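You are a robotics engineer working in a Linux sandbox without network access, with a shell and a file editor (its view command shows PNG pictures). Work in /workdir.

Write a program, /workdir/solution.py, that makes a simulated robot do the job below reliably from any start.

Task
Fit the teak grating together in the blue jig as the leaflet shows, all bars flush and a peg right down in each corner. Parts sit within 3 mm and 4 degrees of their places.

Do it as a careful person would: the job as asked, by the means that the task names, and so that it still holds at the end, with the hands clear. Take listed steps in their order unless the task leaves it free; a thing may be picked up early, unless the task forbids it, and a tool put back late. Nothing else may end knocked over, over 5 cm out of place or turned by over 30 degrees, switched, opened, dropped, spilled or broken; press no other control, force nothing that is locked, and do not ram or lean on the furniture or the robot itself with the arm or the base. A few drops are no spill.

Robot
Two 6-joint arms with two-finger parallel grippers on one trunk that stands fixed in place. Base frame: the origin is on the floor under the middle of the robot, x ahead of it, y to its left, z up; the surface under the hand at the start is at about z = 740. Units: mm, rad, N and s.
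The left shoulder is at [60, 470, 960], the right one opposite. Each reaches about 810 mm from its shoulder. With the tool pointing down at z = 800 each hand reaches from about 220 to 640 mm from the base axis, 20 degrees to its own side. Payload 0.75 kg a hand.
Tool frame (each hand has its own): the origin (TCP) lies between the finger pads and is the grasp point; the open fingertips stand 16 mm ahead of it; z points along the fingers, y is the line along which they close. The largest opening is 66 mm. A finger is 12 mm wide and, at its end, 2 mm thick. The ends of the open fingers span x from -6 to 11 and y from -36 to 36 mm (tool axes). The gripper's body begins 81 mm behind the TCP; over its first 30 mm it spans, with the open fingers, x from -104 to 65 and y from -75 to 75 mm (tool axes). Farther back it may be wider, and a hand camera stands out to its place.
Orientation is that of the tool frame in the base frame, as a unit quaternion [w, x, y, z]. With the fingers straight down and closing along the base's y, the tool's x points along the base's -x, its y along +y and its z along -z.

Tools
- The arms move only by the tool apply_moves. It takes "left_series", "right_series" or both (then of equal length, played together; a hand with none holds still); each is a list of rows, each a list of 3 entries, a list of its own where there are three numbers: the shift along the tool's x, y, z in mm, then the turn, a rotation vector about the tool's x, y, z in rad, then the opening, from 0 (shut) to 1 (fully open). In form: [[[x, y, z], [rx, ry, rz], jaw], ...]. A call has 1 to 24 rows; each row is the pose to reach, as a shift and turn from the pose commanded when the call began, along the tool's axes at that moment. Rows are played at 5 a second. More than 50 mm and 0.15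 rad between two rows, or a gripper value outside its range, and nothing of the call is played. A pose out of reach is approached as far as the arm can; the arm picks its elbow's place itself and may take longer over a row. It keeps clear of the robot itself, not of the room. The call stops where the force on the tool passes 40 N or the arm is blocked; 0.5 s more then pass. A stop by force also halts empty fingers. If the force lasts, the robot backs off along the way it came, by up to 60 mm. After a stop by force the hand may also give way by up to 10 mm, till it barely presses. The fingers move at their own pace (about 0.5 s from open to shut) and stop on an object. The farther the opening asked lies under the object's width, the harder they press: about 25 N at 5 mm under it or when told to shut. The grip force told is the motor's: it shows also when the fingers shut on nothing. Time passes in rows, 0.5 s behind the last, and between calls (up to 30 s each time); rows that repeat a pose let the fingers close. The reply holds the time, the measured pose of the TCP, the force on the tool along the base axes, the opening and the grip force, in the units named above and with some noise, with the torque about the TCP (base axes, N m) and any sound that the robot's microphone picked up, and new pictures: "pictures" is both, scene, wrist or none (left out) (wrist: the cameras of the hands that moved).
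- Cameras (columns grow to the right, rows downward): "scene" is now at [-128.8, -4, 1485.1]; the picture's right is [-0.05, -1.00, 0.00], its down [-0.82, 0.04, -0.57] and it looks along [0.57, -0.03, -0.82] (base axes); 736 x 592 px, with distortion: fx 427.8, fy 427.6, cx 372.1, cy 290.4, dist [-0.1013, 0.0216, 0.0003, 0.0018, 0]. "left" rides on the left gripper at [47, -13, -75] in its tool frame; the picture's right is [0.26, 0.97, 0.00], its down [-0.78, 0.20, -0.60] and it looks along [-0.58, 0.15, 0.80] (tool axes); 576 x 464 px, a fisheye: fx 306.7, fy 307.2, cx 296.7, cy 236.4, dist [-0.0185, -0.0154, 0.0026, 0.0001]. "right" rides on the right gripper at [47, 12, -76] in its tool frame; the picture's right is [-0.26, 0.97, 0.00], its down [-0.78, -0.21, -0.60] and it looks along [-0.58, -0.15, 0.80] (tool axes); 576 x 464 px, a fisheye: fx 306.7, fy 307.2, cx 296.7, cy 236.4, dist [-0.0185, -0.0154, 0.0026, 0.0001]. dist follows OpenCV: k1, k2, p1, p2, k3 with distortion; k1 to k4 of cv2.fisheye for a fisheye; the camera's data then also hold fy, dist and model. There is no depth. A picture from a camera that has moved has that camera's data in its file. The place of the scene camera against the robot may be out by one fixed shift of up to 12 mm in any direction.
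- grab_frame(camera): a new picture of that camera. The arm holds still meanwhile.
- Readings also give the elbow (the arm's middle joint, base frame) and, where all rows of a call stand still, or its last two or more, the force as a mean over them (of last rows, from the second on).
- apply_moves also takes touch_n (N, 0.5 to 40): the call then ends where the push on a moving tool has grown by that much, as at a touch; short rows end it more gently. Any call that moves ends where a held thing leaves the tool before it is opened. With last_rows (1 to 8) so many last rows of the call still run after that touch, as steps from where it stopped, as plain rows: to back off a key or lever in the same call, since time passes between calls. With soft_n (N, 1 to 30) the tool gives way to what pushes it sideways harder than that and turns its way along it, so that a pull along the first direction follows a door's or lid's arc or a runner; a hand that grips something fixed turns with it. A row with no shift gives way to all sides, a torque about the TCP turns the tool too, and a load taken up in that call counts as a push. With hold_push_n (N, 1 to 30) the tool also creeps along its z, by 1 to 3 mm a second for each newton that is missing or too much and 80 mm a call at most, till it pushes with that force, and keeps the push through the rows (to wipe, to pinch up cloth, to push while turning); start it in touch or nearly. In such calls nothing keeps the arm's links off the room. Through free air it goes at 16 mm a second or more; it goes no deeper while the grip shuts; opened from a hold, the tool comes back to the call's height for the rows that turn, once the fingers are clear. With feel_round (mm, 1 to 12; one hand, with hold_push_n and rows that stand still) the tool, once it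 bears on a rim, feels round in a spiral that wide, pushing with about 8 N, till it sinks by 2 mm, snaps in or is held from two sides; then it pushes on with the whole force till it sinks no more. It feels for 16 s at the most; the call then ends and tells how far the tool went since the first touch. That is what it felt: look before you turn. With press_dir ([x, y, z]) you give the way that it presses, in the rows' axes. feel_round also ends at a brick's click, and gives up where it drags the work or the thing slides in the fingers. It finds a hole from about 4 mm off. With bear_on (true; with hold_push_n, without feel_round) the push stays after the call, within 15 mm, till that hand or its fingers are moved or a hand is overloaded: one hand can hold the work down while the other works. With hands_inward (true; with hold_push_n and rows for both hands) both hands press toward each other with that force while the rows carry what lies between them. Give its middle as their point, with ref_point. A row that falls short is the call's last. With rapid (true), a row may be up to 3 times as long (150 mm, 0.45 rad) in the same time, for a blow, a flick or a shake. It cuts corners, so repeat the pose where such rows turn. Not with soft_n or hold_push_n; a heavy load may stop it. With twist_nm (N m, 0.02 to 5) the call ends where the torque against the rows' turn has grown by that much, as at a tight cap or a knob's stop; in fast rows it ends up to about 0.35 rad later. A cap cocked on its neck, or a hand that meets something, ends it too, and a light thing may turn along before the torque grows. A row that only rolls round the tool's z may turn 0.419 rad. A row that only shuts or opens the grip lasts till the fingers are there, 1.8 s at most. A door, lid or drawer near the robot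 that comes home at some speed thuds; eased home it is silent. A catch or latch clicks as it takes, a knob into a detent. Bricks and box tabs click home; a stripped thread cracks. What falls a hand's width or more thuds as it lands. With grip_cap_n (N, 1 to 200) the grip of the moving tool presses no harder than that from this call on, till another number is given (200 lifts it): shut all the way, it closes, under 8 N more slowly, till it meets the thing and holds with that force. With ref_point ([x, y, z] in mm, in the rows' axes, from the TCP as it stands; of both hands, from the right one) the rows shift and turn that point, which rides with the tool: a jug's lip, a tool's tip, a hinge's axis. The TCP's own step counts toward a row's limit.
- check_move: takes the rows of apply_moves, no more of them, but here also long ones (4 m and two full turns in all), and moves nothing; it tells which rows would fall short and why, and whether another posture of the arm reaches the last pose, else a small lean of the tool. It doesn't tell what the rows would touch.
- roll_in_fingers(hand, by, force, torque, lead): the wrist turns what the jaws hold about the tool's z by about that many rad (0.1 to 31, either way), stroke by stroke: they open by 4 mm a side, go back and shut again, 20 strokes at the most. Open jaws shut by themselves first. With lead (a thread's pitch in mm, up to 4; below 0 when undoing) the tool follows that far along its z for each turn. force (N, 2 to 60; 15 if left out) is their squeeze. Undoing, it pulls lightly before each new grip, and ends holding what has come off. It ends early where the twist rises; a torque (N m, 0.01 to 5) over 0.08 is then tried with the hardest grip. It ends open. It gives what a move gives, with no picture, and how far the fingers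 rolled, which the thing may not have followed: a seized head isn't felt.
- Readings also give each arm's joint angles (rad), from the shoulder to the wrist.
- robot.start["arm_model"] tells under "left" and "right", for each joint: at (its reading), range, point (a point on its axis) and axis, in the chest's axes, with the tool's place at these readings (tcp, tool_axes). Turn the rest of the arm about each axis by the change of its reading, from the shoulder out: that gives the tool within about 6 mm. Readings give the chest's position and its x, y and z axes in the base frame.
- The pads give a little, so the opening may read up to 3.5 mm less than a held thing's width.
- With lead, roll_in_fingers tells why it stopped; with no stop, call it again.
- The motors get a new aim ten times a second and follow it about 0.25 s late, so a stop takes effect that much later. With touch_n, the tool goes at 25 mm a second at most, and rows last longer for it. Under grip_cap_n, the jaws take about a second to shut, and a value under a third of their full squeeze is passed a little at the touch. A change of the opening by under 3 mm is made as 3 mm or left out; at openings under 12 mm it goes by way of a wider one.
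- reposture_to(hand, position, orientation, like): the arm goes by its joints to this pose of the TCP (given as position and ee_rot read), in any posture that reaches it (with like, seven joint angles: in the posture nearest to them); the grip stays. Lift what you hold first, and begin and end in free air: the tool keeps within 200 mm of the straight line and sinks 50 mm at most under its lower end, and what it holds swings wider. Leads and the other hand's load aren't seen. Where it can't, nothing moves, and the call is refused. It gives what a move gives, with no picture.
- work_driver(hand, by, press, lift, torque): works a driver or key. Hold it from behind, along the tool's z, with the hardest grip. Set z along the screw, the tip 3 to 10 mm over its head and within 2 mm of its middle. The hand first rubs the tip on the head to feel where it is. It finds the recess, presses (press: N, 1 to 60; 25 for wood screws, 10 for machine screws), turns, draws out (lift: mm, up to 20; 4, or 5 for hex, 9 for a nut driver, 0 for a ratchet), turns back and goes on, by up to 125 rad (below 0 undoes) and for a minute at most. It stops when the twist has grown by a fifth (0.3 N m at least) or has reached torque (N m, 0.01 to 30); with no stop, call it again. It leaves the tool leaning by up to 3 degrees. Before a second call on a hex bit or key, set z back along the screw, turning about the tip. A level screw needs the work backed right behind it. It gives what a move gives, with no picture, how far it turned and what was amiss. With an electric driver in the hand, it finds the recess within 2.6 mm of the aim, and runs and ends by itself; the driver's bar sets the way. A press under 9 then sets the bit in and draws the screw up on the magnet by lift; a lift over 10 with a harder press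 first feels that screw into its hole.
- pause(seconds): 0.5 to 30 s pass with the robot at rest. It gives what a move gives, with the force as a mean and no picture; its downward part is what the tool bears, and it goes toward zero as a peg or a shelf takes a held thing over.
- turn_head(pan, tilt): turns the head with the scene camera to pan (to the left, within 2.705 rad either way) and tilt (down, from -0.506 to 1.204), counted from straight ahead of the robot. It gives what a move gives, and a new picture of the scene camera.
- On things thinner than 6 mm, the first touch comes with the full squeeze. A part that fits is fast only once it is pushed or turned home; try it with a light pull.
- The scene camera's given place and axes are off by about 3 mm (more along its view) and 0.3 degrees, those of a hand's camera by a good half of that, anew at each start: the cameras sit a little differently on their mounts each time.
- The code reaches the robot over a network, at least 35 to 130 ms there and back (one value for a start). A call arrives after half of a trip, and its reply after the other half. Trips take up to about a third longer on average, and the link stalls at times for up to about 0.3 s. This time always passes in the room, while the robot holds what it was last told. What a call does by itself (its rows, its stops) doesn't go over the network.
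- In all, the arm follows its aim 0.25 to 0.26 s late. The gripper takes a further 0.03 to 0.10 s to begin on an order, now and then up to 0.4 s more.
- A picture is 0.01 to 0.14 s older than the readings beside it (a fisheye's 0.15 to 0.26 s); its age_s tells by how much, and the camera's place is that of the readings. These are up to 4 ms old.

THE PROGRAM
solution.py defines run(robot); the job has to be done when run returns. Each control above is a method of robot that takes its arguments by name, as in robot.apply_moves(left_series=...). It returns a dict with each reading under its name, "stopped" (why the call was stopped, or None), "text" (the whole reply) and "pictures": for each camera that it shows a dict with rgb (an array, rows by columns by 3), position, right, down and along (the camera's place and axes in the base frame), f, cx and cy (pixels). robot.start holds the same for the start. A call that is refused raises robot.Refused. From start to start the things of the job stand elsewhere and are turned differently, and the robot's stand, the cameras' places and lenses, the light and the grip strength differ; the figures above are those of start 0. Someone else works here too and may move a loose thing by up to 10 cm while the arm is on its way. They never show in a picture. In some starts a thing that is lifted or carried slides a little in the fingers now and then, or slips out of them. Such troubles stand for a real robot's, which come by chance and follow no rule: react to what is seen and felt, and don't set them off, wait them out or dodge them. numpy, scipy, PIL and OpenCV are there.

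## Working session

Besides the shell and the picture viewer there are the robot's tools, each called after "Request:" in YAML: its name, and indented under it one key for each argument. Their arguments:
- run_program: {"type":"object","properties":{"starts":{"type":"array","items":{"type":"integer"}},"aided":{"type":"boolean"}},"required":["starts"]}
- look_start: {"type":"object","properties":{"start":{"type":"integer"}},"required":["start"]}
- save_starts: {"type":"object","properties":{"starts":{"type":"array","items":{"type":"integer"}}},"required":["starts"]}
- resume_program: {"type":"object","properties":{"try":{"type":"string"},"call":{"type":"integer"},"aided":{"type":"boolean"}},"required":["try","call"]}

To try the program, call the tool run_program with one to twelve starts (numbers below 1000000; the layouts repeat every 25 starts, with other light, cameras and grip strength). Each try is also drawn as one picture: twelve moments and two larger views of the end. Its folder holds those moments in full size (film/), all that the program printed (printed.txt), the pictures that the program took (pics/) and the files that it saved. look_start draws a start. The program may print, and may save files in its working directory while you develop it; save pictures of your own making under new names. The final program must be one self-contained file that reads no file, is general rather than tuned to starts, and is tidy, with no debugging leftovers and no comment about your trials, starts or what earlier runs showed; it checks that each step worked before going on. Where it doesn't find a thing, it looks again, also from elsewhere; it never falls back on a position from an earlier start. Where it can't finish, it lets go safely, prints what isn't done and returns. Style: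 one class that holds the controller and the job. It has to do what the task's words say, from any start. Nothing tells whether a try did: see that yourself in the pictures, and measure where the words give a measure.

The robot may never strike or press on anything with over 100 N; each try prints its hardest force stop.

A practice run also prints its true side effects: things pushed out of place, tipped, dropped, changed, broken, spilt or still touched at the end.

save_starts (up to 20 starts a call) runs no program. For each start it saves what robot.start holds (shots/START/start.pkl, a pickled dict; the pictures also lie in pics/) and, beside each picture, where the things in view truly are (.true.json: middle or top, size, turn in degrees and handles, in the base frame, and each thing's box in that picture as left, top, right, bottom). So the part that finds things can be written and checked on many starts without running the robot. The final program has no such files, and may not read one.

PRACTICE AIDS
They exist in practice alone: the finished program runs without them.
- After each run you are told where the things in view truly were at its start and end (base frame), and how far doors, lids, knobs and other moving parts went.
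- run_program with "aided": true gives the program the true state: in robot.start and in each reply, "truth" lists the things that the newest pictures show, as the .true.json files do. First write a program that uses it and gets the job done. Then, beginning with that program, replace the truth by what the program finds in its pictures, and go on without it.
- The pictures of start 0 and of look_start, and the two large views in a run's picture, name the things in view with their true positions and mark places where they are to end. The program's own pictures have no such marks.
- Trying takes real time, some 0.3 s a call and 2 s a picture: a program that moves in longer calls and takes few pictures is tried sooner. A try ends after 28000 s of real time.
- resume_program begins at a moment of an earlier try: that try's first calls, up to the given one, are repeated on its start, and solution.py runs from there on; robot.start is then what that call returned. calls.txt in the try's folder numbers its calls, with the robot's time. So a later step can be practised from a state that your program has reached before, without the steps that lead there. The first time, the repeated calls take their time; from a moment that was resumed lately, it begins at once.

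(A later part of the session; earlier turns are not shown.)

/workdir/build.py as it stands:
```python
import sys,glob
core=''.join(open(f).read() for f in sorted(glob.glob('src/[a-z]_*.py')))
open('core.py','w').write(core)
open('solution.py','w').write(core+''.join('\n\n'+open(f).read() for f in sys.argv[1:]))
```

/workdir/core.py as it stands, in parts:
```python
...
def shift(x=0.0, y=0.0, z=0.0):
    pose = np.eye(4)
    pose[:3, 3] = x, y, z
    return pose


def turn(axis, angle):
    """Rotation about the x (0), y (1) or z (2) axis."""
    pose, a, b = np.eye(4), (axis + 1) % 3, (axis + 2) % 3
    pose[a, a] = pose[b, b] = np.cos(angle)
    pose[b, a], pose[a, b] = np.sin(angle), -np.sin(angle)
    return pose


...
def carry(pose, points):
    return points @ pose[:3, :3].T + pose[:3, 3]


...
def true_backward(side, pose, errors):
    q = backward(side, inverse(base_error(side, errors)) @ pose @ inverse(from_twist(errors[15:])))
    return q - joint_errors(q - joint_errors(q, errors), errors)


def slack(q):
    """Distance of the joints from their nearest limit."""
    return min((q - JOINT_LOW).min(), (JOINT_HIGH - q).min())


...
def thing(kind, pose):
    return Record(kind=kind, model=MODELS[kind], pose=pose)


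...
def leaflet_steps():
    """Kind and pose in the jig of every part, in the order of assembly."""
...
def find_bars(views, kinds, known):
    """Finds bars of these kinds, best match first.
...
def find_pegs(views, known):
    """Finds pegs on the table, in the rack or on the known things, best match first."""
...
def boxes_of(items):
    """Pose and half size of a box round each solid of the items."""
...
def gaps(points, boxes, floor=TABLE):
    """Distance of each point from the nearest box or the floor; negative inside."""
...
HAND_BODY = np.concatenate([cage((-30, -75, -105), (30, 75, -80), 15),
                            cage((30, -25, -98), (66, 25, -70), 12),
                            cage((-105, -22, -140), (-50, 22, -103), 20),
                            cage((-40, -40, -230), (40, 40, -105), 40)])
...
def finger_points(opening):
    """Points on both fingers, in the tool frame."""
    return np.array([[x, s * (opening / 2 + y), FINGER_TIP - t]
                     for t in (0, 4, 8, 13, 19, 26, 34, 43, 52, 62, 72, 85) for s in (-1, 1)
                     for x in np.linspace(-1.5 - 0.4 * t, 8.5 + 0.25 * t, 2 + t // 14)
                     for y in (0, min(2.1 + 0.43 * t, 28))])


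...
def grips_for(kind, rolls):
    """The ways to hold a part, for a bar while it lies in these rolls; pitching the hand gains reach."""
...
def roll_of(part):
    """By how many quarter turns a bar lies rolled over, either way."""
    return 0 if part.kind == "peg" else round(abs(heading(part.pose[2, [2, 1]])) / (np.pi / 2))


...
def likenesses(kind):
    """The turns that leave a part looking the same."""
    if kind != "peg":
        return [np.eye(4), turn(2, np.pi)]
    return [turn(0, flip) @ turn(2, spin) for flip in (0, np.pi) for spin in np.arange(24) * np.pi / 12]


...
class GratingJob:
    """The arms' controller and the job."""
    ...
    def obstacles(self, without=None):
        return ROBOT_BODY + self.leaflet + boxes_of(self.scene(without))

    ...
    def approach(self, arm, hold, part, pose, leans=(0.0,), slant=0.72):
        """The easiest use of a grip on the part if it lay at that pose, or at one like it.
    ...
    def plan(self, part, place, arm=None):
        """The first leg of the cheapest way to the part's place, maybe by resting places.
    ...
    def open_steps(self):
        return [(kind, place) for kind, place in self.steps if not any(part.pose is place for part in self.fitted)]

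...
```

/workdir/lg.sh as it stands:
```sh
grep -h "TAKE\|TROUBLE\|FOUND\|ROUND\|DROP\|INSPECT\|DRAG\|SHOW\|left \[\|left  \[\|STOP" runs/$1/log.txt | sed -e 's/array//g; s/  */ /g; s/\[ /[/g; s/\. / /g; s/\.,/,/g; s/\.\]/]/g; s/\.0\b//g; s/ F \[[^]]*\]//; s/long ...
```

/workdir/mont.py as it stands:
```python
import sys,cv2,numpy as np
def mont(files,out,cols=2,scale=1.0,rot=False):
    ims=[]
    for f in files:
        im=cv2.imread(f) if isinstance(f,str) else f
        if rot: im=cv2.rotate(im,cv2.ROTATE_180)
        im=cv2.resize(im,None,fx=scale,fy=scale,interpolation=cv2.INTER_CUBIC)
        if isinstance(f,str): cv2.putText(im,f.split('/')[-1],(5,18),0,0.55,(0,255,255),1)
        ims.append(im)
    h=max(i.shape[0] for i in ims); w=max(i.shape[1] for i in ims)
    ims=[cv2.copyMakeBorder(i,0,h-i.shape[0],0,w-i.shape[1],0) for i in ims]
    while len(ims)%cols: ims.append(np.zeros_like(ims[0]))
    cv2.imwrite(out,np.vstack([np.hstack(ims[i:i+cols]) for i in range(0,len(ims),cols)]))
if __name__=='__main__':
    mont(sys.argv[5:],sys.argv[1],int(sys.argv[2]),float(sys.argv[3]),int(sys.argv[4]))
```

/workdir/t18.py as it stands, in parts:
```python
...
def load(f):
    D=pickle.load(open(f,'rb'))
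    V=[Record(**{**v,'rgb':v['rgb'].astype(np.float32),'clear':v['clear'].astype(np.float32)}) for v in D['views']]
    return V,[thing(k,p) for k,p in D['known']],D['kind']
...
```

Request:
run_program:
  starts: [76,78,79,80,81,85]
  aided: true

```text
start 76: the program ran to its end; ended at 6297 s after 2558 calls; force stops 0; side effects: grating cross is still touched; picture: runs/034_start76/film.png
truly, at the start (base frame, mm): long frame rail middle [448.0, 233.0, 750.0], turned 1.0 degrees; long bearer middle [495.0, 97.0, 750.0], turned 4.0 degrees; long bearer middle [525.0, 356.0, 750.0], turned 32.0 degrees; long frame rail middle [445.0, 177.0, 750.0], turned -2.0 degrees; short frame rail middle [379.0, -463.0, 750.0], turned -96.0 degrees; cross slat middle [277.0, -472.0, 750.0], turned -80.0 degrees; cross slat middle [464.0, -442.0, 750.0], turned 75.0 degrees; cross slat middle [626.0, -448.0, 750.0], turned -88.0 degrees; cross slat middle [577.0, -469.0, 750.0], turned 85.0 degrees; short frame rail middle [685.0, -346.0, 750.0], turned 97.0 degrees; oak peg middle [283.0, 28.0, 755.0], turned 175.0 degrees; oak peg middle [334.0, -57.0, 745.0], turned -90.0 degrees; oak peg middle [258.0, -52.0, 755.0], turned 150.0 degrees; oak peg middle [324.0, -239.0, 755.0], turned -44.0 degrees
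truly, at the end (base frame, mm): long frame rail middle [546.0, -110.0, 762.0], turned -90.0 degrees; long bearer middle [490.0, -110.0, 762.0], turned 90.0 degrees; long bearer middle [440.0, -110.0, 762.0], turned -90.0 degrees; long frame rail middle [384.0, -110.0, 762.0], turned -90.0 degrees; short frame rail middle [465.0, 22.0, 795.0], turned -180.0 degrees; cross slat middle [465.0, -185.0, 762.0], turned 180.0 degrees; cross slat middle [465.0, -35.0, 762.0], turned 0.0 degrees; cross slat middle [465.0, -135.0, 762.0], turned 180.0 degrees; cross slat middle [465.0, -85.0, 762.0], turned 0.0 degrees; short frame rail middle [465.0, -241.0, 762.0], turned 0.0 degrees; oak peg middle [283.0, 28.0, 755.0], turned 175.0 degrees; oak peg middle [334.0, -57.0, 745.0], turned -90.0 degrees; oak peg middle [472.0, 18.0, 757.0], turned 159.0 degrees; oak peg middle [324.0, -239.0, 755.0], turned -44.0 degrees; grating leaflet middle [800.0, -5.0, 873.0], turned -76.0 degrees
Part 1: it slipped out of the fingers
Part 3: it slipped out of the fingers
Part 3: it slipped out of the fingers
Part 3: dropped
Part 3: it slipped out of the fingers
Part 4: dropped
Part 5: dropped
Part 6: dropped
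Part 6: it does not lie as it was put
Part 6: it slipped out of the fingers
Part 7: dropped
Part 9: dropped
Part 9: it does not lie as it was put
Part 11: dropped
Part 11: no grip could take it, so it was slid aside
short frame rail: it has left its place
Part 10: it would not go down
Part 10: dropped
Part 10: it would not go down
Part 10: it would not go down
Part 10: it would not go down
Part 10: it would not go down
Part 10: it would not go down
Part 10: it would not go down
Part 10: it would not go down
Part 10: it would not go down
Part 10: it would not go down
Part 10: it would not go down
Part 10: it would not go down
Part 10: it would not go down
Part 10: it would not go down
Part 10: it sits badly in the hand
gave up
legs 47 seats 173 troubles 31 fitted 9

start 78: the program ran to its end; ended at 4202 s after 1047 calls; force stops 0; side effects: none; picture: runs/034_start78/film.png
truly, at the start (base frame, mm): long frame rail middle [457.0, 453.0, 750.0], turned 1.0 degrees; long bearer middle [546.0, 146.0, 750.0], turned -1.0 degrees; long bearer middle [511.0, 350.0, 750.0], turned 5.0 degrees; long frame rail middle [566.0, 265.0, 750.0], turned -174.0 degrees; short frame rail middle [389.0, -354.0, 750.0], turned -87.0 degrees; cross slat middle [314.0, -240.0, 750.0], turned 87.0 degrees; cross slat middle [460.0, -419.0, 750.0], turned -100.0 degrees; cross slat middle [573.0, -408.0, 750.0], turned -76.0 degrees; cross slat middle [569.0, -267.0, 750.0], turned 177.0 degrees; short frame rail middle [709.0, -373.0, 750.0], turned -91.0 degrees; oak peg middle [359.0, 120.0, 755.0], turned -103.0 degrees; oak peg middle [331.0, 118.0, 755.0], turned -148.0 degrees; oak peg middle [306.0, -83.0, 755.0], turned 89.0 degrees; oak peg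 middle [384.0, -128.0, 755.0], turned 78.0 degrees
truly, at the end (base frame, mm): long frame rail middle [434.0, -60.0, 762.0], turned -90.0 degrees; long bearer middle [540.0, -60.0, 762.0], turned -90.0 degrees; long bearer middle [490.0, -60.0, 762.0], turned -90.0 degrees; long frame rail middle [596.0, -60.0, 762.0], turned 90.0 degrees; short frame rail middle [516.0, 70.0, 762.0], turned 0.0 degrees; cross slat middle [314.0, -240.0, 750.0], turned 87.0 degrees; cross slat middle [460.0, -419.0, 750.0], turned -100.0 degrees; cross slat middle [572.0, -408.0, 750.0], turned -77.0 degrees; cross slat middle [569.0, -267.0, 750.0], turned 177.0 degrees; short frame rail middle [605.0, -584.0, 750.0], turned -91.0 degrees; oak peg middle [359.0, 120.0, 755.0], turned -103.0 degrees; oak peg middle [331.0, 118.0, 755.0], turned -148.0 degrees; oak peg middle [306.0, -83.0, 755.0], turned 89.0 degrees; oak peg middle [394.0, -166.0, 745.0], turned 0.0 degrees
Part 1: dropped
Part 2: dropped
Part 3: dropped
Part 4: dropped
Part 5: dropped
Part 6: dropped
Part 6: no grip could take it, so it was slid aside
Part 6: no grip could take it, so it was slid aside
Part 6: no grip could take it, so it was slid aside
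Part 6: no grip could take it, so it was slid aside
Part 6: no grip could take it, so it was slid aside
Part 6: no grip could take it, so it was slid aside
Part 6: no grip could take it, so it was slid aside
Part 6: no grip could take it, so it was slid aside
Part 6: no grip could take it, so it was slid aside
Part 6: no grip could take it, so it was slid aside
Part 6: no grip could take it, so it was slid aside
Part 6: no grip could take it, so it was slid aside
Part 6: no grip could take it, so it was slid aside
Part 6: no grip could take it, so it was slid aside
Part 6: no grip could take it, so it was slid aside
Part 6: no grip could take it, so it was slid aside
Part 6: no grip could take it, so it was slid aside
Part 6: no grip could take it, so it was slid aside
Part 6: no grip could take it, so it was slid aside
Part 6: no grip could take it, so it was slid aside
Part 6: no grip could take it, so it was slid aside
Part 6: no grip could take it, so it was slid aside
Part 6: no grip could take it, so it was slid aside
Part 6: no grip could take it, so it was slid aside
Part 6: no grip could take it, so it was slid aside
Part 6: no grip could take it, so it was slid aside
Part 6: no grip could take it, so it was slid aside
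Part 6: no grip could take it, so it was slid aside
Part 6: no grip could take it, so it was slid aside
Part 6: no grip could take it, so it was slid aside
Part 6: no grip could take it, so it was slid aside
Part 6: no grip could take it, so it was slid aside
Part 6: no grip could take it, so it was slid aside
Not fitted: short frame rail, cross slat, cross slat, cross slat, cross slat, peg, peg, peg, peg
legs 17 seats 11 troubles 6 fitted 5

start 79: the program ran to its end; ended at 2332 s after 816 calls; force stops 0; side effects: none; picture: runs/034_start79/film.png
truly, at the start (base frame, mm): long frame rail middle [681.0, 466.0, 750.0], turned 162.0 degrees; long bearer middle [549.0, 215.0, 750.0], turned -1.0 degrees; long bearer middle [591.0, 176.0, 750.0], turned 178.0 degrees; long frame rail middle [510.0, 276.0, 750.0], turned -4.0 degrees; short frame rail middle [452.0, -360.0, 750.0], turned -88.0 degrees; cross slat middle [401.0, -241.0, 750.0], turned -88.0 degrees; cross slat middle [522.0, -313.0, 750.0], turned -85.0 degrees; cross slat middle [743.0, -321.0, 750.0], turned -87.0 degrees; cross slat middle [641.0, -387.0, 750.0], turned -98.0 degrees; short frame rail middle [579.0, -415.0, 750.0], turned -85.0 degrees; oak peg middle [372.0, 129.0, 755.0], turned -129.0 degrees; oak peg middle [444.0, 9.0, 755.0], turned 6.0 degrees; oak peg middle [358.0, 43.0, 755.0], turned -168.0 degrees; oak peg middle [369.0, -15.0, 755.0], turned 159.0 degrees
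truly, at the end (base frame, mm): long frame rail middle [646.0, -10.0, 762.0], turned 90.0 degrees; long bearer middle [540.0, -10.0, 762.0], turned -90.0 degrees; long bearer middle [590.0, -10.0, 762.0], turned 90.0 degrees; long frame rail middle [484.0, -10.0, 762.0], turned -90.0 degrees; short frame rail middle [565.0, -141.0, 762.0], turned -180.0 degrees; cross slat middle [565.0, 65.0, 762.0], turned 0.0 degrees; cross slat middle [565.0, 15.0, 762.0], turned -180.0 degrees; cross slat middle [565.0, -85.0, 762.0], turned 0.0 degrees; cross slat middle [565.0, -35.0, 762.0], turned -180.0 degrees; short frame rail middle [564.0, 121.0, 762.0], turned -180.0 degrees; oak peg middle [646.0, -141.0, 767.0], turned 93.0 degrees; oak peg middle [646.0, 121.0, 767.0], turned 56.0 degrees; oak peg middle [483.0, 121.0, 767.0], turned -2.0 degrees
Part 1: dropped
Part 2: dropped
Part 5: dropped
Part 6: dropped
Part 7: dropped
Part 7: it sits badly in the hand
Part 10: no grip could take it, so it was slid aside
Part 11: dropped
Part 11: no grip could take it, so it was slid aside
Part 11: no grip could take it, so it was slid aside
Part 12: dropped
Part 13: dropped
Part 14: dropped
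The grating is together.
legs 28 seats 24 troubles 10 fitted 14

start 80: the program ran to its end; ended at 3123 s after 1041 calls; force stops 4, the hardest at 40 N; side effects: none; picture: runs/034_start80/film.png
truly, at the start (base frame, mm): long frame rail middle [506.0, 384.0, 750.0], turned 0.0 degrees; long bearer middle [568.0, 249.0, 750.0], turned -169.0 degrees; long bearer middle [554.0, 474.0, 750.0], turned -19.0 degrees; long frame rail middle [499.0, 327.0, 750.0], turned 0.0 degrees; short frame rail middle [398.0, -297.0, 750.0], turned -93.0 degrees; cross slat middle [343.0, -243.0, 750.0], turned -95.0 degrees; cross slat middle [457.0, -261.0, 750.0], turned -90.0 degrees; cross slat middle [555.0, -371.0, 750.0], turned -73.0 degrees; cross slat middle [580.0, -228.0, 750.0], turned 8.0 degrees; short frame rail middle [654.0, -391.0, 750.0], turned -81.0 degrees; oak peg middle [358.0, 149.0, 755.0], turned 42.0 degrees; oak peg middle [328.0, 78.0, 755.0], turned 13.0 degrees; oak peg middle [304.0, 127.0, 755.0], turned 162.0 degrees; oak peg middle [375.0, -33.0, 755.0], turned 128.0 degrees
truly, at the end (base frame, mm): long frame rail middle [434.0, 40.0, 762.0], turned -90.0 degrees; long bearer middle [540.0, 40.0, 762.0], turned 90.0 degrees; long bearer middle [490.0, 40.0, 762.0], turned -90.0 degrees; long frame rail middle [596.0, 40.0, 762.0], turned 90.0 degrees; short frame rail middle [515.0, 171.0, 762.0], turned 0.0 degrees; cross slat middle [516.0, 65.0, 762.0], turned 0.0 degrees; cross slat middle [516.0, 15.0, 762.0], turned 0.0 degrees; cross slat middle [516.0, -35.0, 762.0], turned 0.0 degrees; cross slat middle [516.0, 115.0, 762.0], turned 180.0 degrees; short frame rail middle [515.0, -91.0,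 762.0], turned -180.0 degrees; oak peg middle [596.0, 171.0, 767.0], turned 56.0 degrees; oak peg middle [434.0, -91.0, 767.0], turned -26.0 degrees; oak peg middle [596.0, -91.0, 767.0], turned 123.0 degrees; oak peg middle [434.0, 171.0, 767.0], turned 39.0 degrees
Part 2: dropped
Part 4: dropped
Part 5: dropped
Part 6: dropped
Part 8: dropped
Part 9: dropped
Part 9: it does not lie as it was put
Part 9: it would not go down
Part 13: it is not where it was
Part 13: no grip could take it, so it was slid aside
Part 13: no grip could take it, so it was slid aside
Part 13: no grip could take it, so it was slid aside
Part 13: no grip could take it, so it was slid aside
Part 13: no grip could take it, so it was slid aside
Part 13: no grip could take it, so it was slid aside
Part 13: no grip could take it, so it was slid aside
Part 13: no grip could take it, so it was slid aside
Part 13: no grip could take it, so it was slid aside
Part 13: no grip could take it, so it was slid aside
Part 13: no grip could take it, so it was slid aside
Part 13: no grip could take it, so it was slid aside
Part 13: no grip could take it, so it was slid aside
Part 13: dropped
The grating is together.
legs 27 seats 28 troubles 10 fitted 14

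start 81: the program ran to its end; ended at 3161 s after 992 calls; force stops 3, the hardest at 40 N; side effects: grating peg is still touched; picture: runs/034_start81/film.png
truly, at the start (base frame, mm): long frame rail middle [457.0, 444.0, 750.0], turned 0.0 degrees; long bearer middle [503.0, 305.0, 750.0], turned 5.0 degrees; long bearer middle [519.0, 540.0, 750.0], turned -11.0 degrees; long frame rail middle [470.0, 371.0, 750.0], turned -2.0 degrees; short frame rail middle [360.0, -343.0, 750.0], turned -130.0 degrees; cross slat middle [260.0, -81.0, 750.0], turned -88.0 degrees; cross slat middle [533.0, -215.0, 750.0], turned -95.0 degrees; cross slat middle [480.0, -251.0, 750.0], turned -95.0 degrees; cross slat middle [592.0, -259.0, 750.0], turned -101.0 degrees; short frame rail middle [667.0, -315.0, 750.0], turned -93.0 degrees; oak peg middle [318.0, 260.0, 755.0], turned 162.0 degrees; oak peg middle [268.0, 222.0, 755.0], turned -133.0 degrees; oak peg middle [317.0, 73.0, 755.0], turned 11.0 degrees; oak peg middle [343.0, 18.0, 755.0], turned -15.0 degrees
truly, at the end (base frame, mm): long frame rail middle [384.0, 90.0, 762.0], turned -90.0 degrees; long bearer middle [440.0, 90.0, 762.0], turned -90.0 degrees; long bearer middle [490.0, 90.0, 762.0], turned -90.0 degrees; long frame rail middle [546.0, 90.0, 762.0], turned -90.0 degrees; short frame rail middle [465.0, 221.0, 762.0], turned 180.0 degrees; cross slat middle [465.0, 165.0, 762.0], turned 0.0 degrees; cross slat middle [465.0, 65.0, 762.0], turned 180.0 degrees; cross slat middle [465.0, 15.0, 762.0], turned 0.0 degrees; cross slat middle [465.0, 115.0, 762.0], turned 0.0 degrees; short frame rail middle [466.0, -41.0, 762.0], turned -180.0 degrees; oak peg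 middle [318.0, 260.0, 755.0], turned 162.0 degrees; oak peg middle [268.0, 222.0, 755.0], turned -133.0 degrees; oak peg middle [546.0, 221.0, 767.0], turned -62.0 degrees; oak peg middle [289.0, 428.0, 997.0], turned 174.0 degrees
Part 1: dropped
Part 2: dropped
Part 5: dropped
Part 6: dropped
Part 10: dropped
Part 11: it is not where it was
Part 11: dropped
Part 12: it is not where it was
Part 12: no grip could take it, so it was slid aside
Part 12: no grip could take it, so it was slid aside
Part 12: no grip could take it, so it was slid aside
Part 12: no grip could take it, so it was slid aside
Part 12: no grip could take it, so it was slid aside
Part 12: no grip could take it, so it was slid aside
Part 12: no grip could take it, so it was slid aside
Part 12: no grip could take it, so it was slid aside
Part 12: no grip could take it, so it was slid aside
Part 12: no grip could take it, so it was slid aside
Part 12: no grip could take it, so it was slid aside
Part 12: no grip could take it, so it was slid aside
Part 12: no grip could take it, so it was slid aside
Part 12: no grip could take it, so it was slid aside
Part 12: no grip could take it, so it was slid aside
Part 12: no grip could take it, so it was slid aside
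Part 12: no grip could take it, so it was slid aside
Part 12: no grip could take it, so it was slid aside
Part 12: no grip could take it, so it was slid aside
gave up
legs 24 seats 16 troubles 8 fitted 11

start 85: the program ran to its end; ended at 526 s after 137 calls; force stops 0; side effects: none; picture: runs/034_start85/film.png
truly, at the start (base frame, mm): long frame rail middle [421.0, 243.0, 750.0], turned 3.0 degrees; long bearer middle [503.0, 105.0, 750.0], turned -4.0 degrees; long bearer middle [494.0, 323.0, 750.0], turned -12.0 degrees; long frame rail middle [459.0, 177.0, 750.0], turned 1.0 degrees; short frame rail middle [353.0, -532.0, 750.0], turned -87.0 degrees; cross slat middle [286.0, -445.0, 750.0], turned -90.0 degrees; cross slat middle [454.0, -490.0, 750.0], turned 88.0 degrees; cross slat middle [432.0, -342.0, 750.0], turned -167.0 degrees; cross slat middle [704.0, -355.0, 750.0], turned 19.0 degrees; short frame rail middle [583.0, -474.0, 750.0], turned 20.0 degrees; oak peg middle [266.0, -9.0, 755.0], turned 108.0 degrees; oak peg middle [271.0, -70.0, 755.0], turned 41.0 degrees; oak peg middle [321.0, -80.0, 755.0], turned 22.0 degrees; oak peg middle [327.0, -176.0, 745.0], turned -90.0 degrees
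truly, at the end (base frame, mm): long frame rail middle [414.0, 261.0, 755.0], turned -15.0 degrees; long bearer middle [513.0, 108.0, 750.0], turned -4.0 degrees; long bearer middle [326.0, 406.0, 750.0], turned 14.0 degrees; long frame rail middle [546.0, -110.0, 762.0], turned -90.0 degrees; short frame rail middle [353.0, -532.0, 750.0], turned -87.0 degrees; cross slat middle [286.0, -445.0, 750.0], turned -90.0 degrees; cross slat middle [454.0, -490.0, 750.0], turned 88.0 degrees; cross slat middle [432.0, -342.0, 750.0], turned -167.0 degrees; cross slat middle [704.0, -355.0, 750.0], turned 19.0 degrees; short frame rail middle [583.0, -474.0, 750.0], turned 20.0 degrees; oak peg middle [266.0, -9.0, 755.0], turned 108.0 degrees; oak peg middle [271.0, -70.0, 755.0], turned 41.0 degrees; oak peg middle [321.0, -80.0, 755.0], turned 22.0 degrees; oak peg middle [327.0, -176.0, 745.0], turned -90.0 degrees
Part 1: dropped
Part 2: dropped
gave up
legs 4 seats 3 troubles 2 fitted 1
```

```bash
cd /workdir; echo == 78; bash lg.sh 034_start78 200 | grep -v "left \[" | sed -n '/DROP/,$p' | tail -n +22 | head -40; echo == 85;  bash lg.sh 034_start85 260 | grep -v "left \["
```

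```text
== 78
TAKE 2 LB [552 140.6 749.3] roll 0 left final cost 6.3 at [-95.5 0 1.2] pitch 0.45 w 18 lean 0.01 call 181 t574
TAKE 3 LB [516.5 345.9 750 ] roll 0 left final cost 3.8 at [-42.5 0 1.6] pitch 0.75 w 18 lean 0 call 204 t629
DROP place [418.1 -65.3 795.6]
TROUBLE dropped at [418.1 -65.3 795.6] call 217
ROUND 4 [418.1 -65.3] [([380, -64, 750], -90, 180)]
FOUND [(([386, -71, 749]), ([0, 0, -1]), '1009/1045')]
INSPECT 275/283 385/420 281/303
TAKE 3 LB [385.8 -70.9 748.9] roll 2 left TIP cost 13.7 at [-49.5 -0 0.6] pitch 0.05 w 18 lean 0.01 call 233 t770
TAKE 3 LB [575.9 232.9 748.8] roll 1 left TIP cost 7.4 at [-49.5 -0 0.6] pitch 0.05 w 20 lean -0 call 255 t850
TAKE 3 LB [605.8 314.1 749.7] roll 0 left final cost 2.1 at [-43.8 0 1.4] pitch 0.62 w 18 lean -0.01 call 277 t956
INSPECT 272/284 392/426 288/306 339/351
TAKE 4 SR [395.2 -361.6 750 ] roll 0 right STAGE cost 6.4 at [-49.5 0 0.6] pitch 0.05 w 30 lean 0 call 303 t1024
DROP lift 0.7 [393.5 -362.3 791 ]
TROUBLE dropped at [393.5 -362.3 791 ] call 314
ROUND 5 [393.5 -362.3] [([398, -351, 755], -73, 90)]
FOUND [(([405, -359, 755]), ([-0, 1, 0]), '974/987')]
INSPECT 272/282 389/421 273/298 341/351
TAKE 4 SR [404.5 -358.9 755 ] roll 1 right STAGE cost 10.7 at [-49.5 0 0.6] pitch 0.05 w 20 lean -0 call 328 t1107
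TAKE 4 SR [439.1 -25.8 786.9] roll 1 left TIP cost 5.9 at [-49.5 0 0.6] pitch 0.05 w 20 lean 0.01 call 351 t1187
TAKE 4 SR [629.8 464.5 750 ] roll 0 left final cost 1.4 at [-49.5 0 0.6] pitch 0.05 w 30 lean -0 call 372 t1246
TAKE 5 SR [718.9 -383.7 750 ] roll 0 right final cost 8.2 at [-49.5 0 0.6] pitch 0.05 w 30 lean -0.33 call 395 t1299
DROP lift 0 [708.9 -380.7 782.3]
TROUBLE dropped at [708.9 -380.7 782.3] call 406
ROUND 6 [747.1 -380.8] [([743, -374, 750], -94, 180)]
FOUND [(([750, -382, 750]), ([0, 0, -1]), '727/774')]
INSPECT 250/258 353/378 247/268 304/308 115/141
DRAG SR [750.2 -381.6 750 ] right [-53.8 -26.6 0 ] pitch 0.6 cost -0.2 call 419
ROUND 7 [695.8 -408.5] [([697, -396, 750], -95, 180)]
FOUND [(([703, -404, 750]), ([-0, 0, -1]), '827/914')]
INSPECT 253/260 353/379 245/270 305/309 114/139
DRAG SR [703.4 -404 750 ] right [-59.8 4.8 0 ] pitch 0.6 cost -7.7 call 437
ROUND 8 [643.6 -399.3] []
FOUND [(([650, -399, 750]), ([-0, 0, -1]), '881/943')]
INSPECT 252/260 354/378 243/269 307/309 116/143
DRAG SR [649.7 -399.3 750.5] right [-15.5 -25.7 0 ] pitch 0.2 cost -18.9 call 455
ROUND 9 [635.7 -425.3] [([636, -410, 750], -91, 180)]
FOUND [(([643, -416, 750]), ([0, 0, -1]), '836/915')]
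INSPECT 250/260 355/380 245/268 308/310 114/139
DRAG SR [643.3 -416.1 750 ] right [-14.5 26.3 0 ] pitch 0.2 cost -18.3 call 473
ROUND 10 [628 -390.2] []
== 85
TAKE 0 LR [467.6 182.2 750 ] roll 0 left STAGE cost 5.5 at [-99.5 0 0.6] pitch 0.05 w 30 lean 0 call 18 t68
DROP lift 0.8 [463.2 183.8 787.7]
TROUBLE dropped at [463.2 183.8 787.7] call 27
ROUND 1 [462.1 192.5] [([421, 243, 750], 3, 0), ([453, 188, 750], -1, 0)]
FOUND [(([462, 189, 750]), ([0, -0, 1]), '1243/1282')]
TAKE 0 LR [461.6 189.4 750 ] roll 0 left STAGE cost 5.5 at [-99.5 0 0.6] pitch 0.05 w 30 lean -0 call 36 t129
TAKE 0 LR [424.1 -108.1 770.2] roll 0 right final cost 0.7 at [-49.5 0 0.6] pitch 0.05 w 30 lean 0 call 60 t199
TAKE 1 LR [428.7 246.2 750 ] roll 0 left final cost 1.5 at [-47.5 0 0.9] pitch 0.25 w 30 lean -0 call 91 t260
DROP lift 0.8 [428.1 248.3 792.5]
TROUBLE dropped at [428.1 248.3 792.5] call 104
ROUND 2 [428.1 248.3] [([414, 261, 755], -15, 90)]
ROUND 3 [404.7 202.3] [([414, 261, 755], -15, 90)]
ROUND 4 [540 202.3] [([414, 261, 755], -15, 90)]
ROUND 5 [404.7 369.2] [([414, 261, 755], -15, 90)]
ROUND 6 [540 369.2] [([414, 261, 755], -15, 90)]
```

```bash
cd /workdir; echo == 80; bash lg.sh 034_start80 200 | grep -v "left \[\|INSPECT" | sed -n '/TAKE 11/,$p' | head -36; echo == 81;  bash lg.sh 034_start81 200 | grep -v "INSPECT" | sed -n '/TAKE 10/,$p' | head -30
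```

```text
== 80
TAKE 11 peg [308.2 128.4 755 ] roll 0 right final cost 1.2 at [0 0 6] pitch 0.5 w 10 lean 0 call 611 t1801
TAKE 12 peg [379.5 -33.6 755 ] roll 0 left final cost 0.1 at [0 0 6] pitch 0.2 w 10 lean 0 call 633 t1860
TROUBLE it is not where it was at [379.5 -33.6 755 ] call 635
ROUND 9 [379.5 -33.6] [([328, 78, 755], 13, 0), ([410, -10, 757], -175, 90)]
FOUND [(([415, -7, 757]), ([-1, -0, 0]), '85/91')]
ROUND 10 [409.9 51.9] [([328, 78, 755], 13, 0), ([371, -2, 745], -5, 90)]
FOUND [(([374, -0, 745]), ([-1, -0, 0]), '77/82')]
 !!STOP stopped in row 10 (left hand): the force on the tool passed its limit 2005.9 call 673
ROUND 11 [314.3 5 ] [([328, 78, 755], 13, 0), ([391, -1, 745], -2, 90)]
FOUND [(([395, 2, 745]), ([-1, -0, 0]), '45/45')]
DRAG peg [395.1 2 745 ] right [-1.4 -60 0 ] pitch 0.2 cost -7.1 call 687
ROUND 12 [393.6 -58.7] [([328, 78, 755], 13, 0), ([391, -16, 745], -178, 90)]
FOUND [(([396, -14, 745]), ([-1, 0, -0]), '94/96')]
DRAG peg [395.8 -13.9 745 ] right [-1.2 30 0 ] pitch 0.6 cost 14.3 call 706
 !!STOP stopped in row 6 (right hand): the force on the tool passed its limit 2133.1 call 711
ROUND 13 [393.7 16.6] [([328, 78, 755], 13, 0), ([369, -17, 745], 3, 90)]
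FOUND [(([373, -16, 745]), ([-1, 0, 0]), '68/80')]
DRAG peg [373.1 -15.6 745 ] right [3.2 -59.9 0 ] pitch 0.2 cost -16.5 call 724
ROUND 14 [375.8 -74.8] [([328, 78, 755], 13, 0), ([371, -23, 745], 2, 90)]
FOUND [(([375, -20, 745]), ([-1, -0, -0]), '76/77')]
DRAG peg [375.1 -20.4 745 ] right [1 -60 0] pitch 0.2 cost 1.3 call 743
ROUND 15 [375.6 -81 ] [([328, 78, 755], 13, 0), ([371, -30, 745], -4, 90)]
FOUND [(([376, -27, 745]), ([-1, 0, -0]), '81/82')]
 !!STOP stopped in row 10 (left hand): the force on the tool passed its limit 2336.1 call 772
ROUND 16 [315 -23.7] [([328, 78, 755], 13, 0), ([393, -30, 745], 177, 90)]
FOUND [(([398, -28, 745]), ([-1, -0, 0]), '49/49')]
ROUND 17 [382.9 -2.1] [([328, 78, 755], 13, 0), ([394, -28, 745], 179, 90)]
FOUND [(([398, -26, 745]), ([-1, 0, -0]), '100/101')]
ROUND 18 [371.4 -41.9] [([328, 78, 755], 13, 0), ([370, -28, 745], 0, 90)]
FOUND [(([374, -26, 745]), ([-1, 0, -0]), '79/82')]
ROUND 19 [388.4 -0.2] [([328, 78, 755], 13, 0), ([372, -25, 745], 0, 90)]
FOUND [(([376, -23, 745]), ([-1, 0, -0]), '96/96')]
DRAG peg [375.8 -23.5 745 ] right [0.3 -60 0 ] pitch 0.2 cost 20.1 call 854
ROUND 20 [375.6 -83.3] [([328, 78, 755], 13, 0), ([375, -34, 745], -20, 90)]
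FOUND [(([379, -32, 745]), ([-1, -0, -0]), '94/95')]
 !!STOP stopped in row 11 (left hand): the force on the tool passed its limit 2704.8 call 880
== 81
TAKE 10 peg [351.7 18.8 755 ] roll 0 left final cost 0 at [0 0 6] pitch 0.2 w 10 lean 0 call 498 t1543
TROUBLE it is not where it was at [351.7 18.8 755 ] call 499
ROUND 6 [351.7 18.8] [([328, 76, 745], 97, 90), ([320, 33, 745], 166, 90)]
FOUND [(([339, 76, 745]), ([-1, 0, 0]), '77/78')]
TAKE 10 peg [339.1 75.6 745 ] roll 0 left STAGE cost 13.5 at [2.5 0 0 ] pitch 1.57 w 10 lean 0 call 509 t1605
DROP place [424.3 543.6 771.3]
TROUBLE dropped at [424.3 543.6 771.3] call 520
ROUND 7 [424.3 543.6] [([410, 539, 745], 101, 90)]
FOUND [(([421, 543, 745]), ([-1, 0, -0]), '118/121')]
TAKE 10 peg [421 543.1 745 ] roll 0 left final cost 5.3 at [0 0 6] pitch 0.78 w 10 lean 0 call 533 t1687
 left [0.1 0.3 0.1] 34/38 dist 0.3
TAKE 11 peg [327.8 73.9 755 ] roll 0 right final cost 0.5 at [0 0 6] pitch 0.35 w 10 lean 0 call 556 t1749
TROUBLE it is not where it was at [327.8 73.9 755 ] call 558
ROUND 8 [327.8 73.9] [([318, 260, 755], 162, 0), ([268, 222, 755], -133, 0), ([320, 33, 745], 166, 90)]
FOUND [(([331, 33, 745]), ([-1, -0, -0]), '72/76')]
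DRAG peg [331.1 32.5 745 ] right [-58 15.3 0 ] pitch 0.2 cost -14.7 call 568
ROUND 9 [273 48.5] [([268, 222, 755], -133, 0), ([317, 35, 745], -180, 90)]
FOUND [(([328, 35, 745]), ([-1, -0, 0]), '48/51')]
DRAG peg [328 34.9 745 ] right [0.1 -60 0 ] pitch 0.2 cost -13.5 call 588
ROUND 10 [327.9 -24.9] [([318, 29, 745], -179, 90)]
FOUND [(([328, 30, 745]), ([-1, 0, -0]), '58/61')]
DRAG peg [328.4 29.9 745 ] left [14.8 26.1 0 ] pitch 0.2 cost -12.1 call 607
ROUND 11 [343.3 55.2] [([268, 222, 755], -133, 0), ([319, 30, 745], 180, 90)]
FOUND [(([330, 29, 745]), ([-1, -0, -0]), '67/79')]
DRAG peg [329.8 29.1 745 ] right [-52.1 -29.8 0 ] pitch 0.2 cost -10.1 call 625
 !!STOP stopped in row 11 (right hand): the force on the tool passed its limit 2002.5 call 630
ROUND 12 [277.3 -0 ] [([340, 29, 745], 0, 90)]
FOUND [(([351, 30, 745]), ([-1, -0, -0]), '63/64')]
DRAG peg [350.7 29.6 745 ] left [-15.3 25.8 0 ] pitch 0.2 cost -11.1 call 646
ROUND 13 [335.4 55.1] [([268, 222, 755], -133, 0), ([341, 30, 745], 0, 90)]
```

```bash
cd /workdir; cat t31.py; echo ----; cat t27.py; echo ---; cat t18.py; echo; bash lg.sh 034_start76 200 | grep -v "INSPECT\|left \[" | sed -n '/TAKE 10/,$p' | head -12;  echo; bash lg.sh 034_start79 200 | grep -v "INSPECT\|left \[" | sed -n '/TAKE 10/,$p' | head -22
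```

```text
from t18 import *
import time
np.set_printoptions(linewidth=200,suppress=True,precision=2)
V,K,kind=load(sys.argv[1])
D=pickle.load(open('runs/009_start0/data.pkl','rb'))
J=GratingJob(Record(start=D['start'])); J.jig=K[0]
steps=[J.jig.pose@p for _,p in leaflet_steps()]
J.fitted=[k for k in K[1:] if any(np.allclose(k.pose,p) for p in steps)]; J.loose=[k for k in K[1:] if not any(k is f for f in J.fitted)]
J.area=np.array([230,-600.]),np.array([760,600.])
part=find_bars(V,[kind],K)[0]; J.loose.append(part); print(inverse(J.jig.pose)@part.pose)
t=time.time(); plan=J.plan(part,steps[len(J.fitted)]); print(time.time()-t,plan.cost,plan.arm.name,plan.hold.width,plan.hold.cost,plan.release is plan.rest,plan.rest[:3,3])
w=J.approach(plan.arm,plan.hold,part,part.pose,plan.hold.leans); print(w.cost,w.opening); print(inverse(J.jig.pose)@part.pose@w.tool@TIP)
G=odd_grips(kind); print(len(G), sum(np.isfinite(J.approach(a,h,part,part.pose,h.leans).cost) for a in J.arms for h in G))
----
from t18 import *
import re,glob,time,multiprocessing as mp
np.set_printoptions(linewidth=200,suppress=True,precision=1)
cv2.setNumThreads(1)
def truth(f):
    n=re.findall(r'round(\d+)',f)[0]
    for l in open(f.rsplit('/',1)[0]+'/log.txt'):
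        if l.startswith(f'ROUND {n} '): return eval(l[l.index('] [')+2:])
def one(f):
    V,K,kind=load(f); t=time.time(); T=truth(f)
    F=find_pegs(V,K) if kind=='peg' else find_bars(V,[kind],K)
    T=[x for x in T if not any(np.linalg.norm(k.pose[:3,3]-x[0])<15 and k.kind==kind for k in K)]
    out=[]
    for b in F:
        m=min(T,key=lambda x:np.linalg.norm(b.pose[:3,3]-x[0]),default=None); tilt=np.degrees(np.arccos(np.clip(b.pose[2,2],-1,1)))
        if kind=='peg': tilt=min(tilt,180-tilt)
        d=b.pose[:3,3]-m[0] if m else np.full(3,99)
        ok=m and np.linalg.norm(d[:2])<14 and abs(d[2])<3 and abs(tilt-m[2])<12
        out.append(f"{'ok' if ok else 'BAD '+str(d.round())+f' tilt {tilt:.0f}'} {agreement(b):.2f}/{b.in_sight}")
    return f"{f[9:-4].replace('start','').replace('round','')} {''.join(w[0] for w in kind.split())} z/tilt {[(x[0][2],x[2]) for x in T]} {out} {time.time()-t:.0f}s"
if __name__=='__main__':
    fs=sys.argv[1:] or sorted(glob.glob('runs/026*/round*.pkl'),key=lambda f:(f[:16],len(f),f))
    with mp.Pool(2) as p:
        for r in p.imap(one,fs): print(r.replace("'",""),flush=True)
---
from core import *
import pickle,sys
from mont import mont
def load(f):
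    D=pickle.load(open(f,'rb'))
    V=[Record(**{**v,'rgb':v['rgb'].astype(np.float32),'clear':v['clear'].astype(np.float32)}) for v in D['views']]
    return V,[thing(k,p) for k,p in D['known']],D['kind']
if __name__=='__main__':
    V,K,kind=load(sys.argv[1])
    mont([v.rgb[...,::-1].astype(np.uint8) for v in V],'v/m1.jpg',2,1.2,True)

TAKE 10 peg [269.3 -42.7 755 ] roll 0 left final cost 1.2 at [0 0 6] pitch 0.35 w 10 lean 0 call 707 t2314
DROP way [470.7 -5 822 ]
TROUBLE dropped at [470.7 -5 822 ] call 717
ROUND 14 [470.7 -5 ] [([283, 28, 755], 175, 0), ([334, -57, 745], -90, 90), ([465, 0, 765], -104, 92)]
FOUND [(([479, 9, 765]), ([-1, -0, -0]), '74/82')]
ROUND 15 [455 64.5] [([283, 28, 755], 175, 0), ([334, -57, 745], -90, 90), ([465, 18, 757], 98, 90)]
ROUND 16 [417.2 18.9] [([283, 28, 755], 175, 0), ([334, -57, 745], -90, 90), ([465, 18, 757], 98, 90)]
FOUND [(([344, -44, 754]), ([-1, 0, -0]), '44/73')]
ROUND 17 [477.9 30.5] [([465, 39, 775], 0, 90)]
FOUND [(([478, 49, 775]), ([-0, -1, 0]), '701/850')]
TAKE 9 SR [478.2 49.2 775 ] roll 1 left TIP cost 6.1 at [-49.5 0 0.6] pitch 0.05 w 20 lean 0 call 766 t2570
TAKE 9 SR [630.4 447.3 749.8] roll 0 left final cost 1.5 at [-49.5 0 0.6] pitch 0.05 w 30 lean 0 call 785 t2644

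TAKE 10 peg [448.3 3 755 ] roll 0 left final cost 1.4 at [0 0 6] pitch 0.5 w 10 lean 0 call 534 t1531
DROP place [647.5 117.3 808.8]
TROUBLE dropped at [647.5 117.3 808.8] call 544
ROUND 8 [647.5 117.3] [([649, 105, 777], 144, 90)]
FOUND [(([655, 97, 777]), ([-1, -0, 0]), '64/100')]
ROUND 9 [630.5 153.1] [([649, 107, 777], 142, 90)]
FOUND [(([654, 100, 777]), ([-1, -0, -0]), '64/83')]
ROUND 10 [594.2 108.7] [([611, 127, 777], -83, 90)]
FOUND [(([616, 120, 777]), ([-1, -0, -0]), '109/122')]
TAKE 10 peg [616.2 120.4 777 ] roll 0 left final cost 5.1 at [0 0 6] pitch 0.78 w 10 lean 0 call 597 t1743
TAKE 11 peg [375.9 122.6 755 ] roll 0 right final cost 1.3 at [0 0 6] pitch 0.5 w 10 lean 0 call 625 t1817
DROP lift 0.3 [374.2 120.8 797.3]
TROUBLE dropped at [374.2 120.8 797.3] call 637
ROUND 11 [374.2 120.8] [([386, 120, 745], -119, 90), ([358, 43, 755], -168, 0), ([369, -15, 755], 159, 0)]
FOUND [(([389, 113, 745]), ([-1, 0, 0]), '114/114')]
TAKE 11 peg [390 113.3 745 ] roll 0 left STAGE cost 10.9 at [0 0 6] pitch 0.78 w 10 lean 0 call 651 t1898
TAKE 11 peg [402 33.3 766.8] roll 0 right final cost 1.3 at [0 0 6] pitch 0.5 w 10 lean -0 call 675 t1970
TAKE 12 peg [372.9 -21.6 755 ] roll 0 left final cost 0.1 at [0 0 6] pitch 0.2 w 10 lean -0 call 699 t2028
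DROP place [488.3 115.7 807.2]
TROUBLE dropped at [488.3 115.7 807.2] call 710
ROUND 12 [488.3 115.7] [([358, 43, 755], -168, 0), ([341, 79, 745], -134, 90)]
FOUND [(([345, 72, 745]), ([-1, -0, -0]), '39/43')]
```

```bash
cd /workdir; python build.py; cat > t32.py <<'EOF'
from t18 import *
import time
np.set_printoptions(linewidth=200,suppress=True,precision=2)
D0=pickle.load(open('runs/009_start0/data.pkl','rb'))
def job(f):
    V,K,kind=load(f)
    J=GratingJob(Record(start=D0['start'])); J.jig=K[0]
    J.steps=[(k,J.jig.pose@p) for k,p in leaflet_steps()]
    for k in K[1:]:
        m=[p for kk,p in J.steps if kk==k.kind and np.allclose(k.pose,p)]
        if m: k.pose=m[0]; J.fitted.append(k)
        else: J.loose.append(k)
    J.area=np.array([J.jig.pose[0,3]-215,-520.]),np.array([760,560.])
    J.leaflet=[(shift(*J.jig.pose[:3, 3] + [200, 0, 0]) @ turn(1, 0.5) @ shift(100, 0, 120), np.array([100, 200, 220]))]
    part=(find_pegs(V,K) if kind=='peg' else find_bars(V,[kind],K))[0]; J.loose.append(part)
    return J,part,[p for k,p in J.open_steps() if k==kind][0]
def why(J,arm,hold,part,pose):
    out=[]
    for like in likenesses(part.kind):
        t=pose@like@hold.pose
        if abs(t[2,1])<.2 and t[2,2]<-.5:
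            q=true_backward(arm.side,t,arm.errors); boxes=J.obstacles(part)+boxes_of([thing(part.kind,pose)])
            out.append((round(slack(q),2),round(slack(true_backward(arm.side,shift(z=40)@t,arm.errors)),2),round(max(gaps(carry(t,finger_points(o)),boxes).min() for o in hold.openings),1),round(gaps(carry(t,HAND_BODY),boxes).min(),1)))
    return [tuple(map(float,o)) for o in out]
if __name__=='__main__':
    J,part,place=job(sys.argv[1]); print(part.pose[:3].ravel(),place[:3,3])
    t=time.time(); plan=J.plan(part,place); print('cost',plan.cost,time.time()-t)
    for arm in J.arms:
        for h in grips_for(part.kind,range(roll_of(part)+1)):
            w=why(J,arm,h,part,part.pose)
            if w: print(arm.name,round(h.cost,2),h.width,J.approach(arm,h,part,part.pose,h.leans).cost,w)
EOF
python t32.py runs/034_start81/round8.pkl; python t32.py runs/034_start80/round10.pkl;  python t32.py runs/034_start78/round9.pkl | head -30
```

```text
[  0.    -0.97   0.25 331.14  -0.     0.25   0.97  32.53  -1.    -0.    -0.   745.  ] [557.33 -40.45 767.  ]
cost inf 0.2130722999572754
left 1.35 10.0 inf [(0.43, 0.54, -3.4, -8.4), (-0.29, -0.23, -5.5, -8.4)]
left 1.74 10.0 inf [(0.47, 0.58, -3.5, -3.6), (-0.26, -0.2, -5.1, 12.7)]
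left 2.94 10.0 inf [(0.48, 0.58, -0.6, -3.3), (-0.25, -0.19, -5.6, 22.2)]
left 2 10.0 inf [(0.4, 0.47, -3.5, 58.1), (0.38, 0.46, -3.7, 58.1)]
right 1.35 10.0 inf [(-0.27, -0.24, -3.4, -8.4), (0.34, 0.28, -5.5, -8.4)]
right 1.74 10.0 inf [(-0.25, -0.19, -3.5, -3.6), (0.16, 0.13, -5.1, 12.7)]
right 2.94 10.0 inf [(-0.24, -0.19, -0.6, -3.3), (0.15, 0.12, -5.6, 22.2)]
right 2 10.0 inf [(0.16, 0.22, -3.5, 58.1), (0.12, 0.12, -3.7, 58.1)]
[  0.    -1.     0.09 374.39   0.     0.09   1.    -0.5   -1.    -0.     0.   745.  ] [437.69 173.35 767.  ]
cost inf 0.4546067714691162
left 1.35 10.0 inf [(0.38, 0.48, -5.5, -8.4), (-0.28, -0.22, -5.5, -8.4)]
left 1.74 10.0 inf [(0.41, 0.51, -4.2, -0.7), (-0.25, -0.19, -5.1, 12.7)]
left 2.94 10.0 inf [(0.42, 0.51, -3.7, 7.4), (-0.24, -0.19, -5.6, 14.8)]
left 2 10.0 inf [(0.22, 0.28, -3.0, 58.1), (0.19, 0.25, -3.0, 58.1)]
right 1.35 10.0 inf [(-0.28, -0.22, -5.5, -8.4), (0.42, 0.44, -5.5, -8.4)]
right 1.74 10.0 inf [(-0.25, -0.19, -4.2, -0.7), (0.35, 0.35, -5.1, 12.7)]
right 2.94 10.0 inf [(-0.24, -0.19, -3.7, 7.4), (0.34, 0.35, -5.6, 14.8)]
right 2 10.0 inf [(0.19, 0.26, -3.0, 58.1), (0.22, 0.29, -3.0, 58.1)]
[   0.02    1.      0.    643.32    1.     -0.02    0.   -416.07    0.      0.     -1.    750.  ] [ 521.23 -197.16  762.  ]
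cost inf 14.416741371154785
left 0.1 30.0 inf [(-0.16, -0.16, 6.0, 74.9), (-0.16, -0.16, 6.0, 69.2)]
left 0.5 30.0 inf [(-0.16, -0.16, 6.0, 60.3), (-0.16, -0.16, 6.0, 53.8)]
left 0.9 30.0 inf [(-0.17, -0.16, 5.4, 48.1), (-0.17, -0.16, 6.0, 42.3)]
left 1.24 30.0 inf [(-0.18, -0.16, 5.3, 40.4), (-0.19, -0.16, 6.0, 26.4)]
left 1.5 30.0 inf [(-0.2, -0.16, 2.8, 33.1), (-0.21, -0.17, 6.0, 13.1)]
left 1.6 30.0 inf [(-0.16, -0.16, 6.0, 74.9), (-0.16, -0.16, 6.0, 74.9)]
left 2.0 30.0 inf [(-0.16, -0.16, 6.0, 60.3), (-0.16, -0.16, 6.0, 60.3)]
left 2.4 30.0 inf [(-0.17, -0.16, 6.0, 42.9), (-0.17, -0.16, 6.0, 42.9)]
left 2.74 30.0 inf [(-0.18, -0.16, 6.0, 26.4), (-0.19, -0.16, 6.0, 30.0)]
left 3.0 30.0 inf [(-0.2, -0.16, 6.0, 13.1), (-0.21, -0.17, 6.0, 23.1)]
right 0.1 30.0 0.47137261093426147 [(0.13, 0.19, 6.0, 74.9), (0.04, 0.1, 6.0, 69.2)]
right 0.5 30.0 0.5784584576463722 [(0.12, 0.18, 6.0, 60.3), (-0.09, -0.16, 6.0, 53.8)]
right 0.9 30.0 2.160604069583126 [(0.07, 0.14, 5.4, 48.1), (-0.18, -0.16, 6.0, 42.3)]
right 1.24 30.0 5.539556401864166 [(0.0, 0.08, 5.3, 40.4), (-0.21, -0.16, 6.0, 26.4)]
right 1.5 30.0 5.916622176848572 [(-0.07, 0.02, 2.8, 33.1), (-0.23, -0.17, 6.0, 13.1)]
right 1.6 30.0 0.6045046094825424 [(0.12, 0.17, 6.0, 74.9), (0.11, 0.16, 6.0, 74.9)]
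right 2.0 30.0 0.4840518194623383 [(0.12, 0.18, 6.0, 60.3), (0.05, 0.11, 6.0, 60.3)]
right 2.4 30.0 1.3055479611080711 [(0.1, 0.16, 6.0, 42.9), (-0.06, -0.0, 6.0, 42.9)]
right 2.74 30.0 2.8863095812081516 [(0.05, 0.12, 6.0, 26.4), (-0.21, -0.16, 6.0, 30.0)]
right 3.0 30.0 4.890882765287328 [(-0.0, 0.08, 6.0, 13.1), (-0.23, -0.17, 6.0, 23.1)]
```

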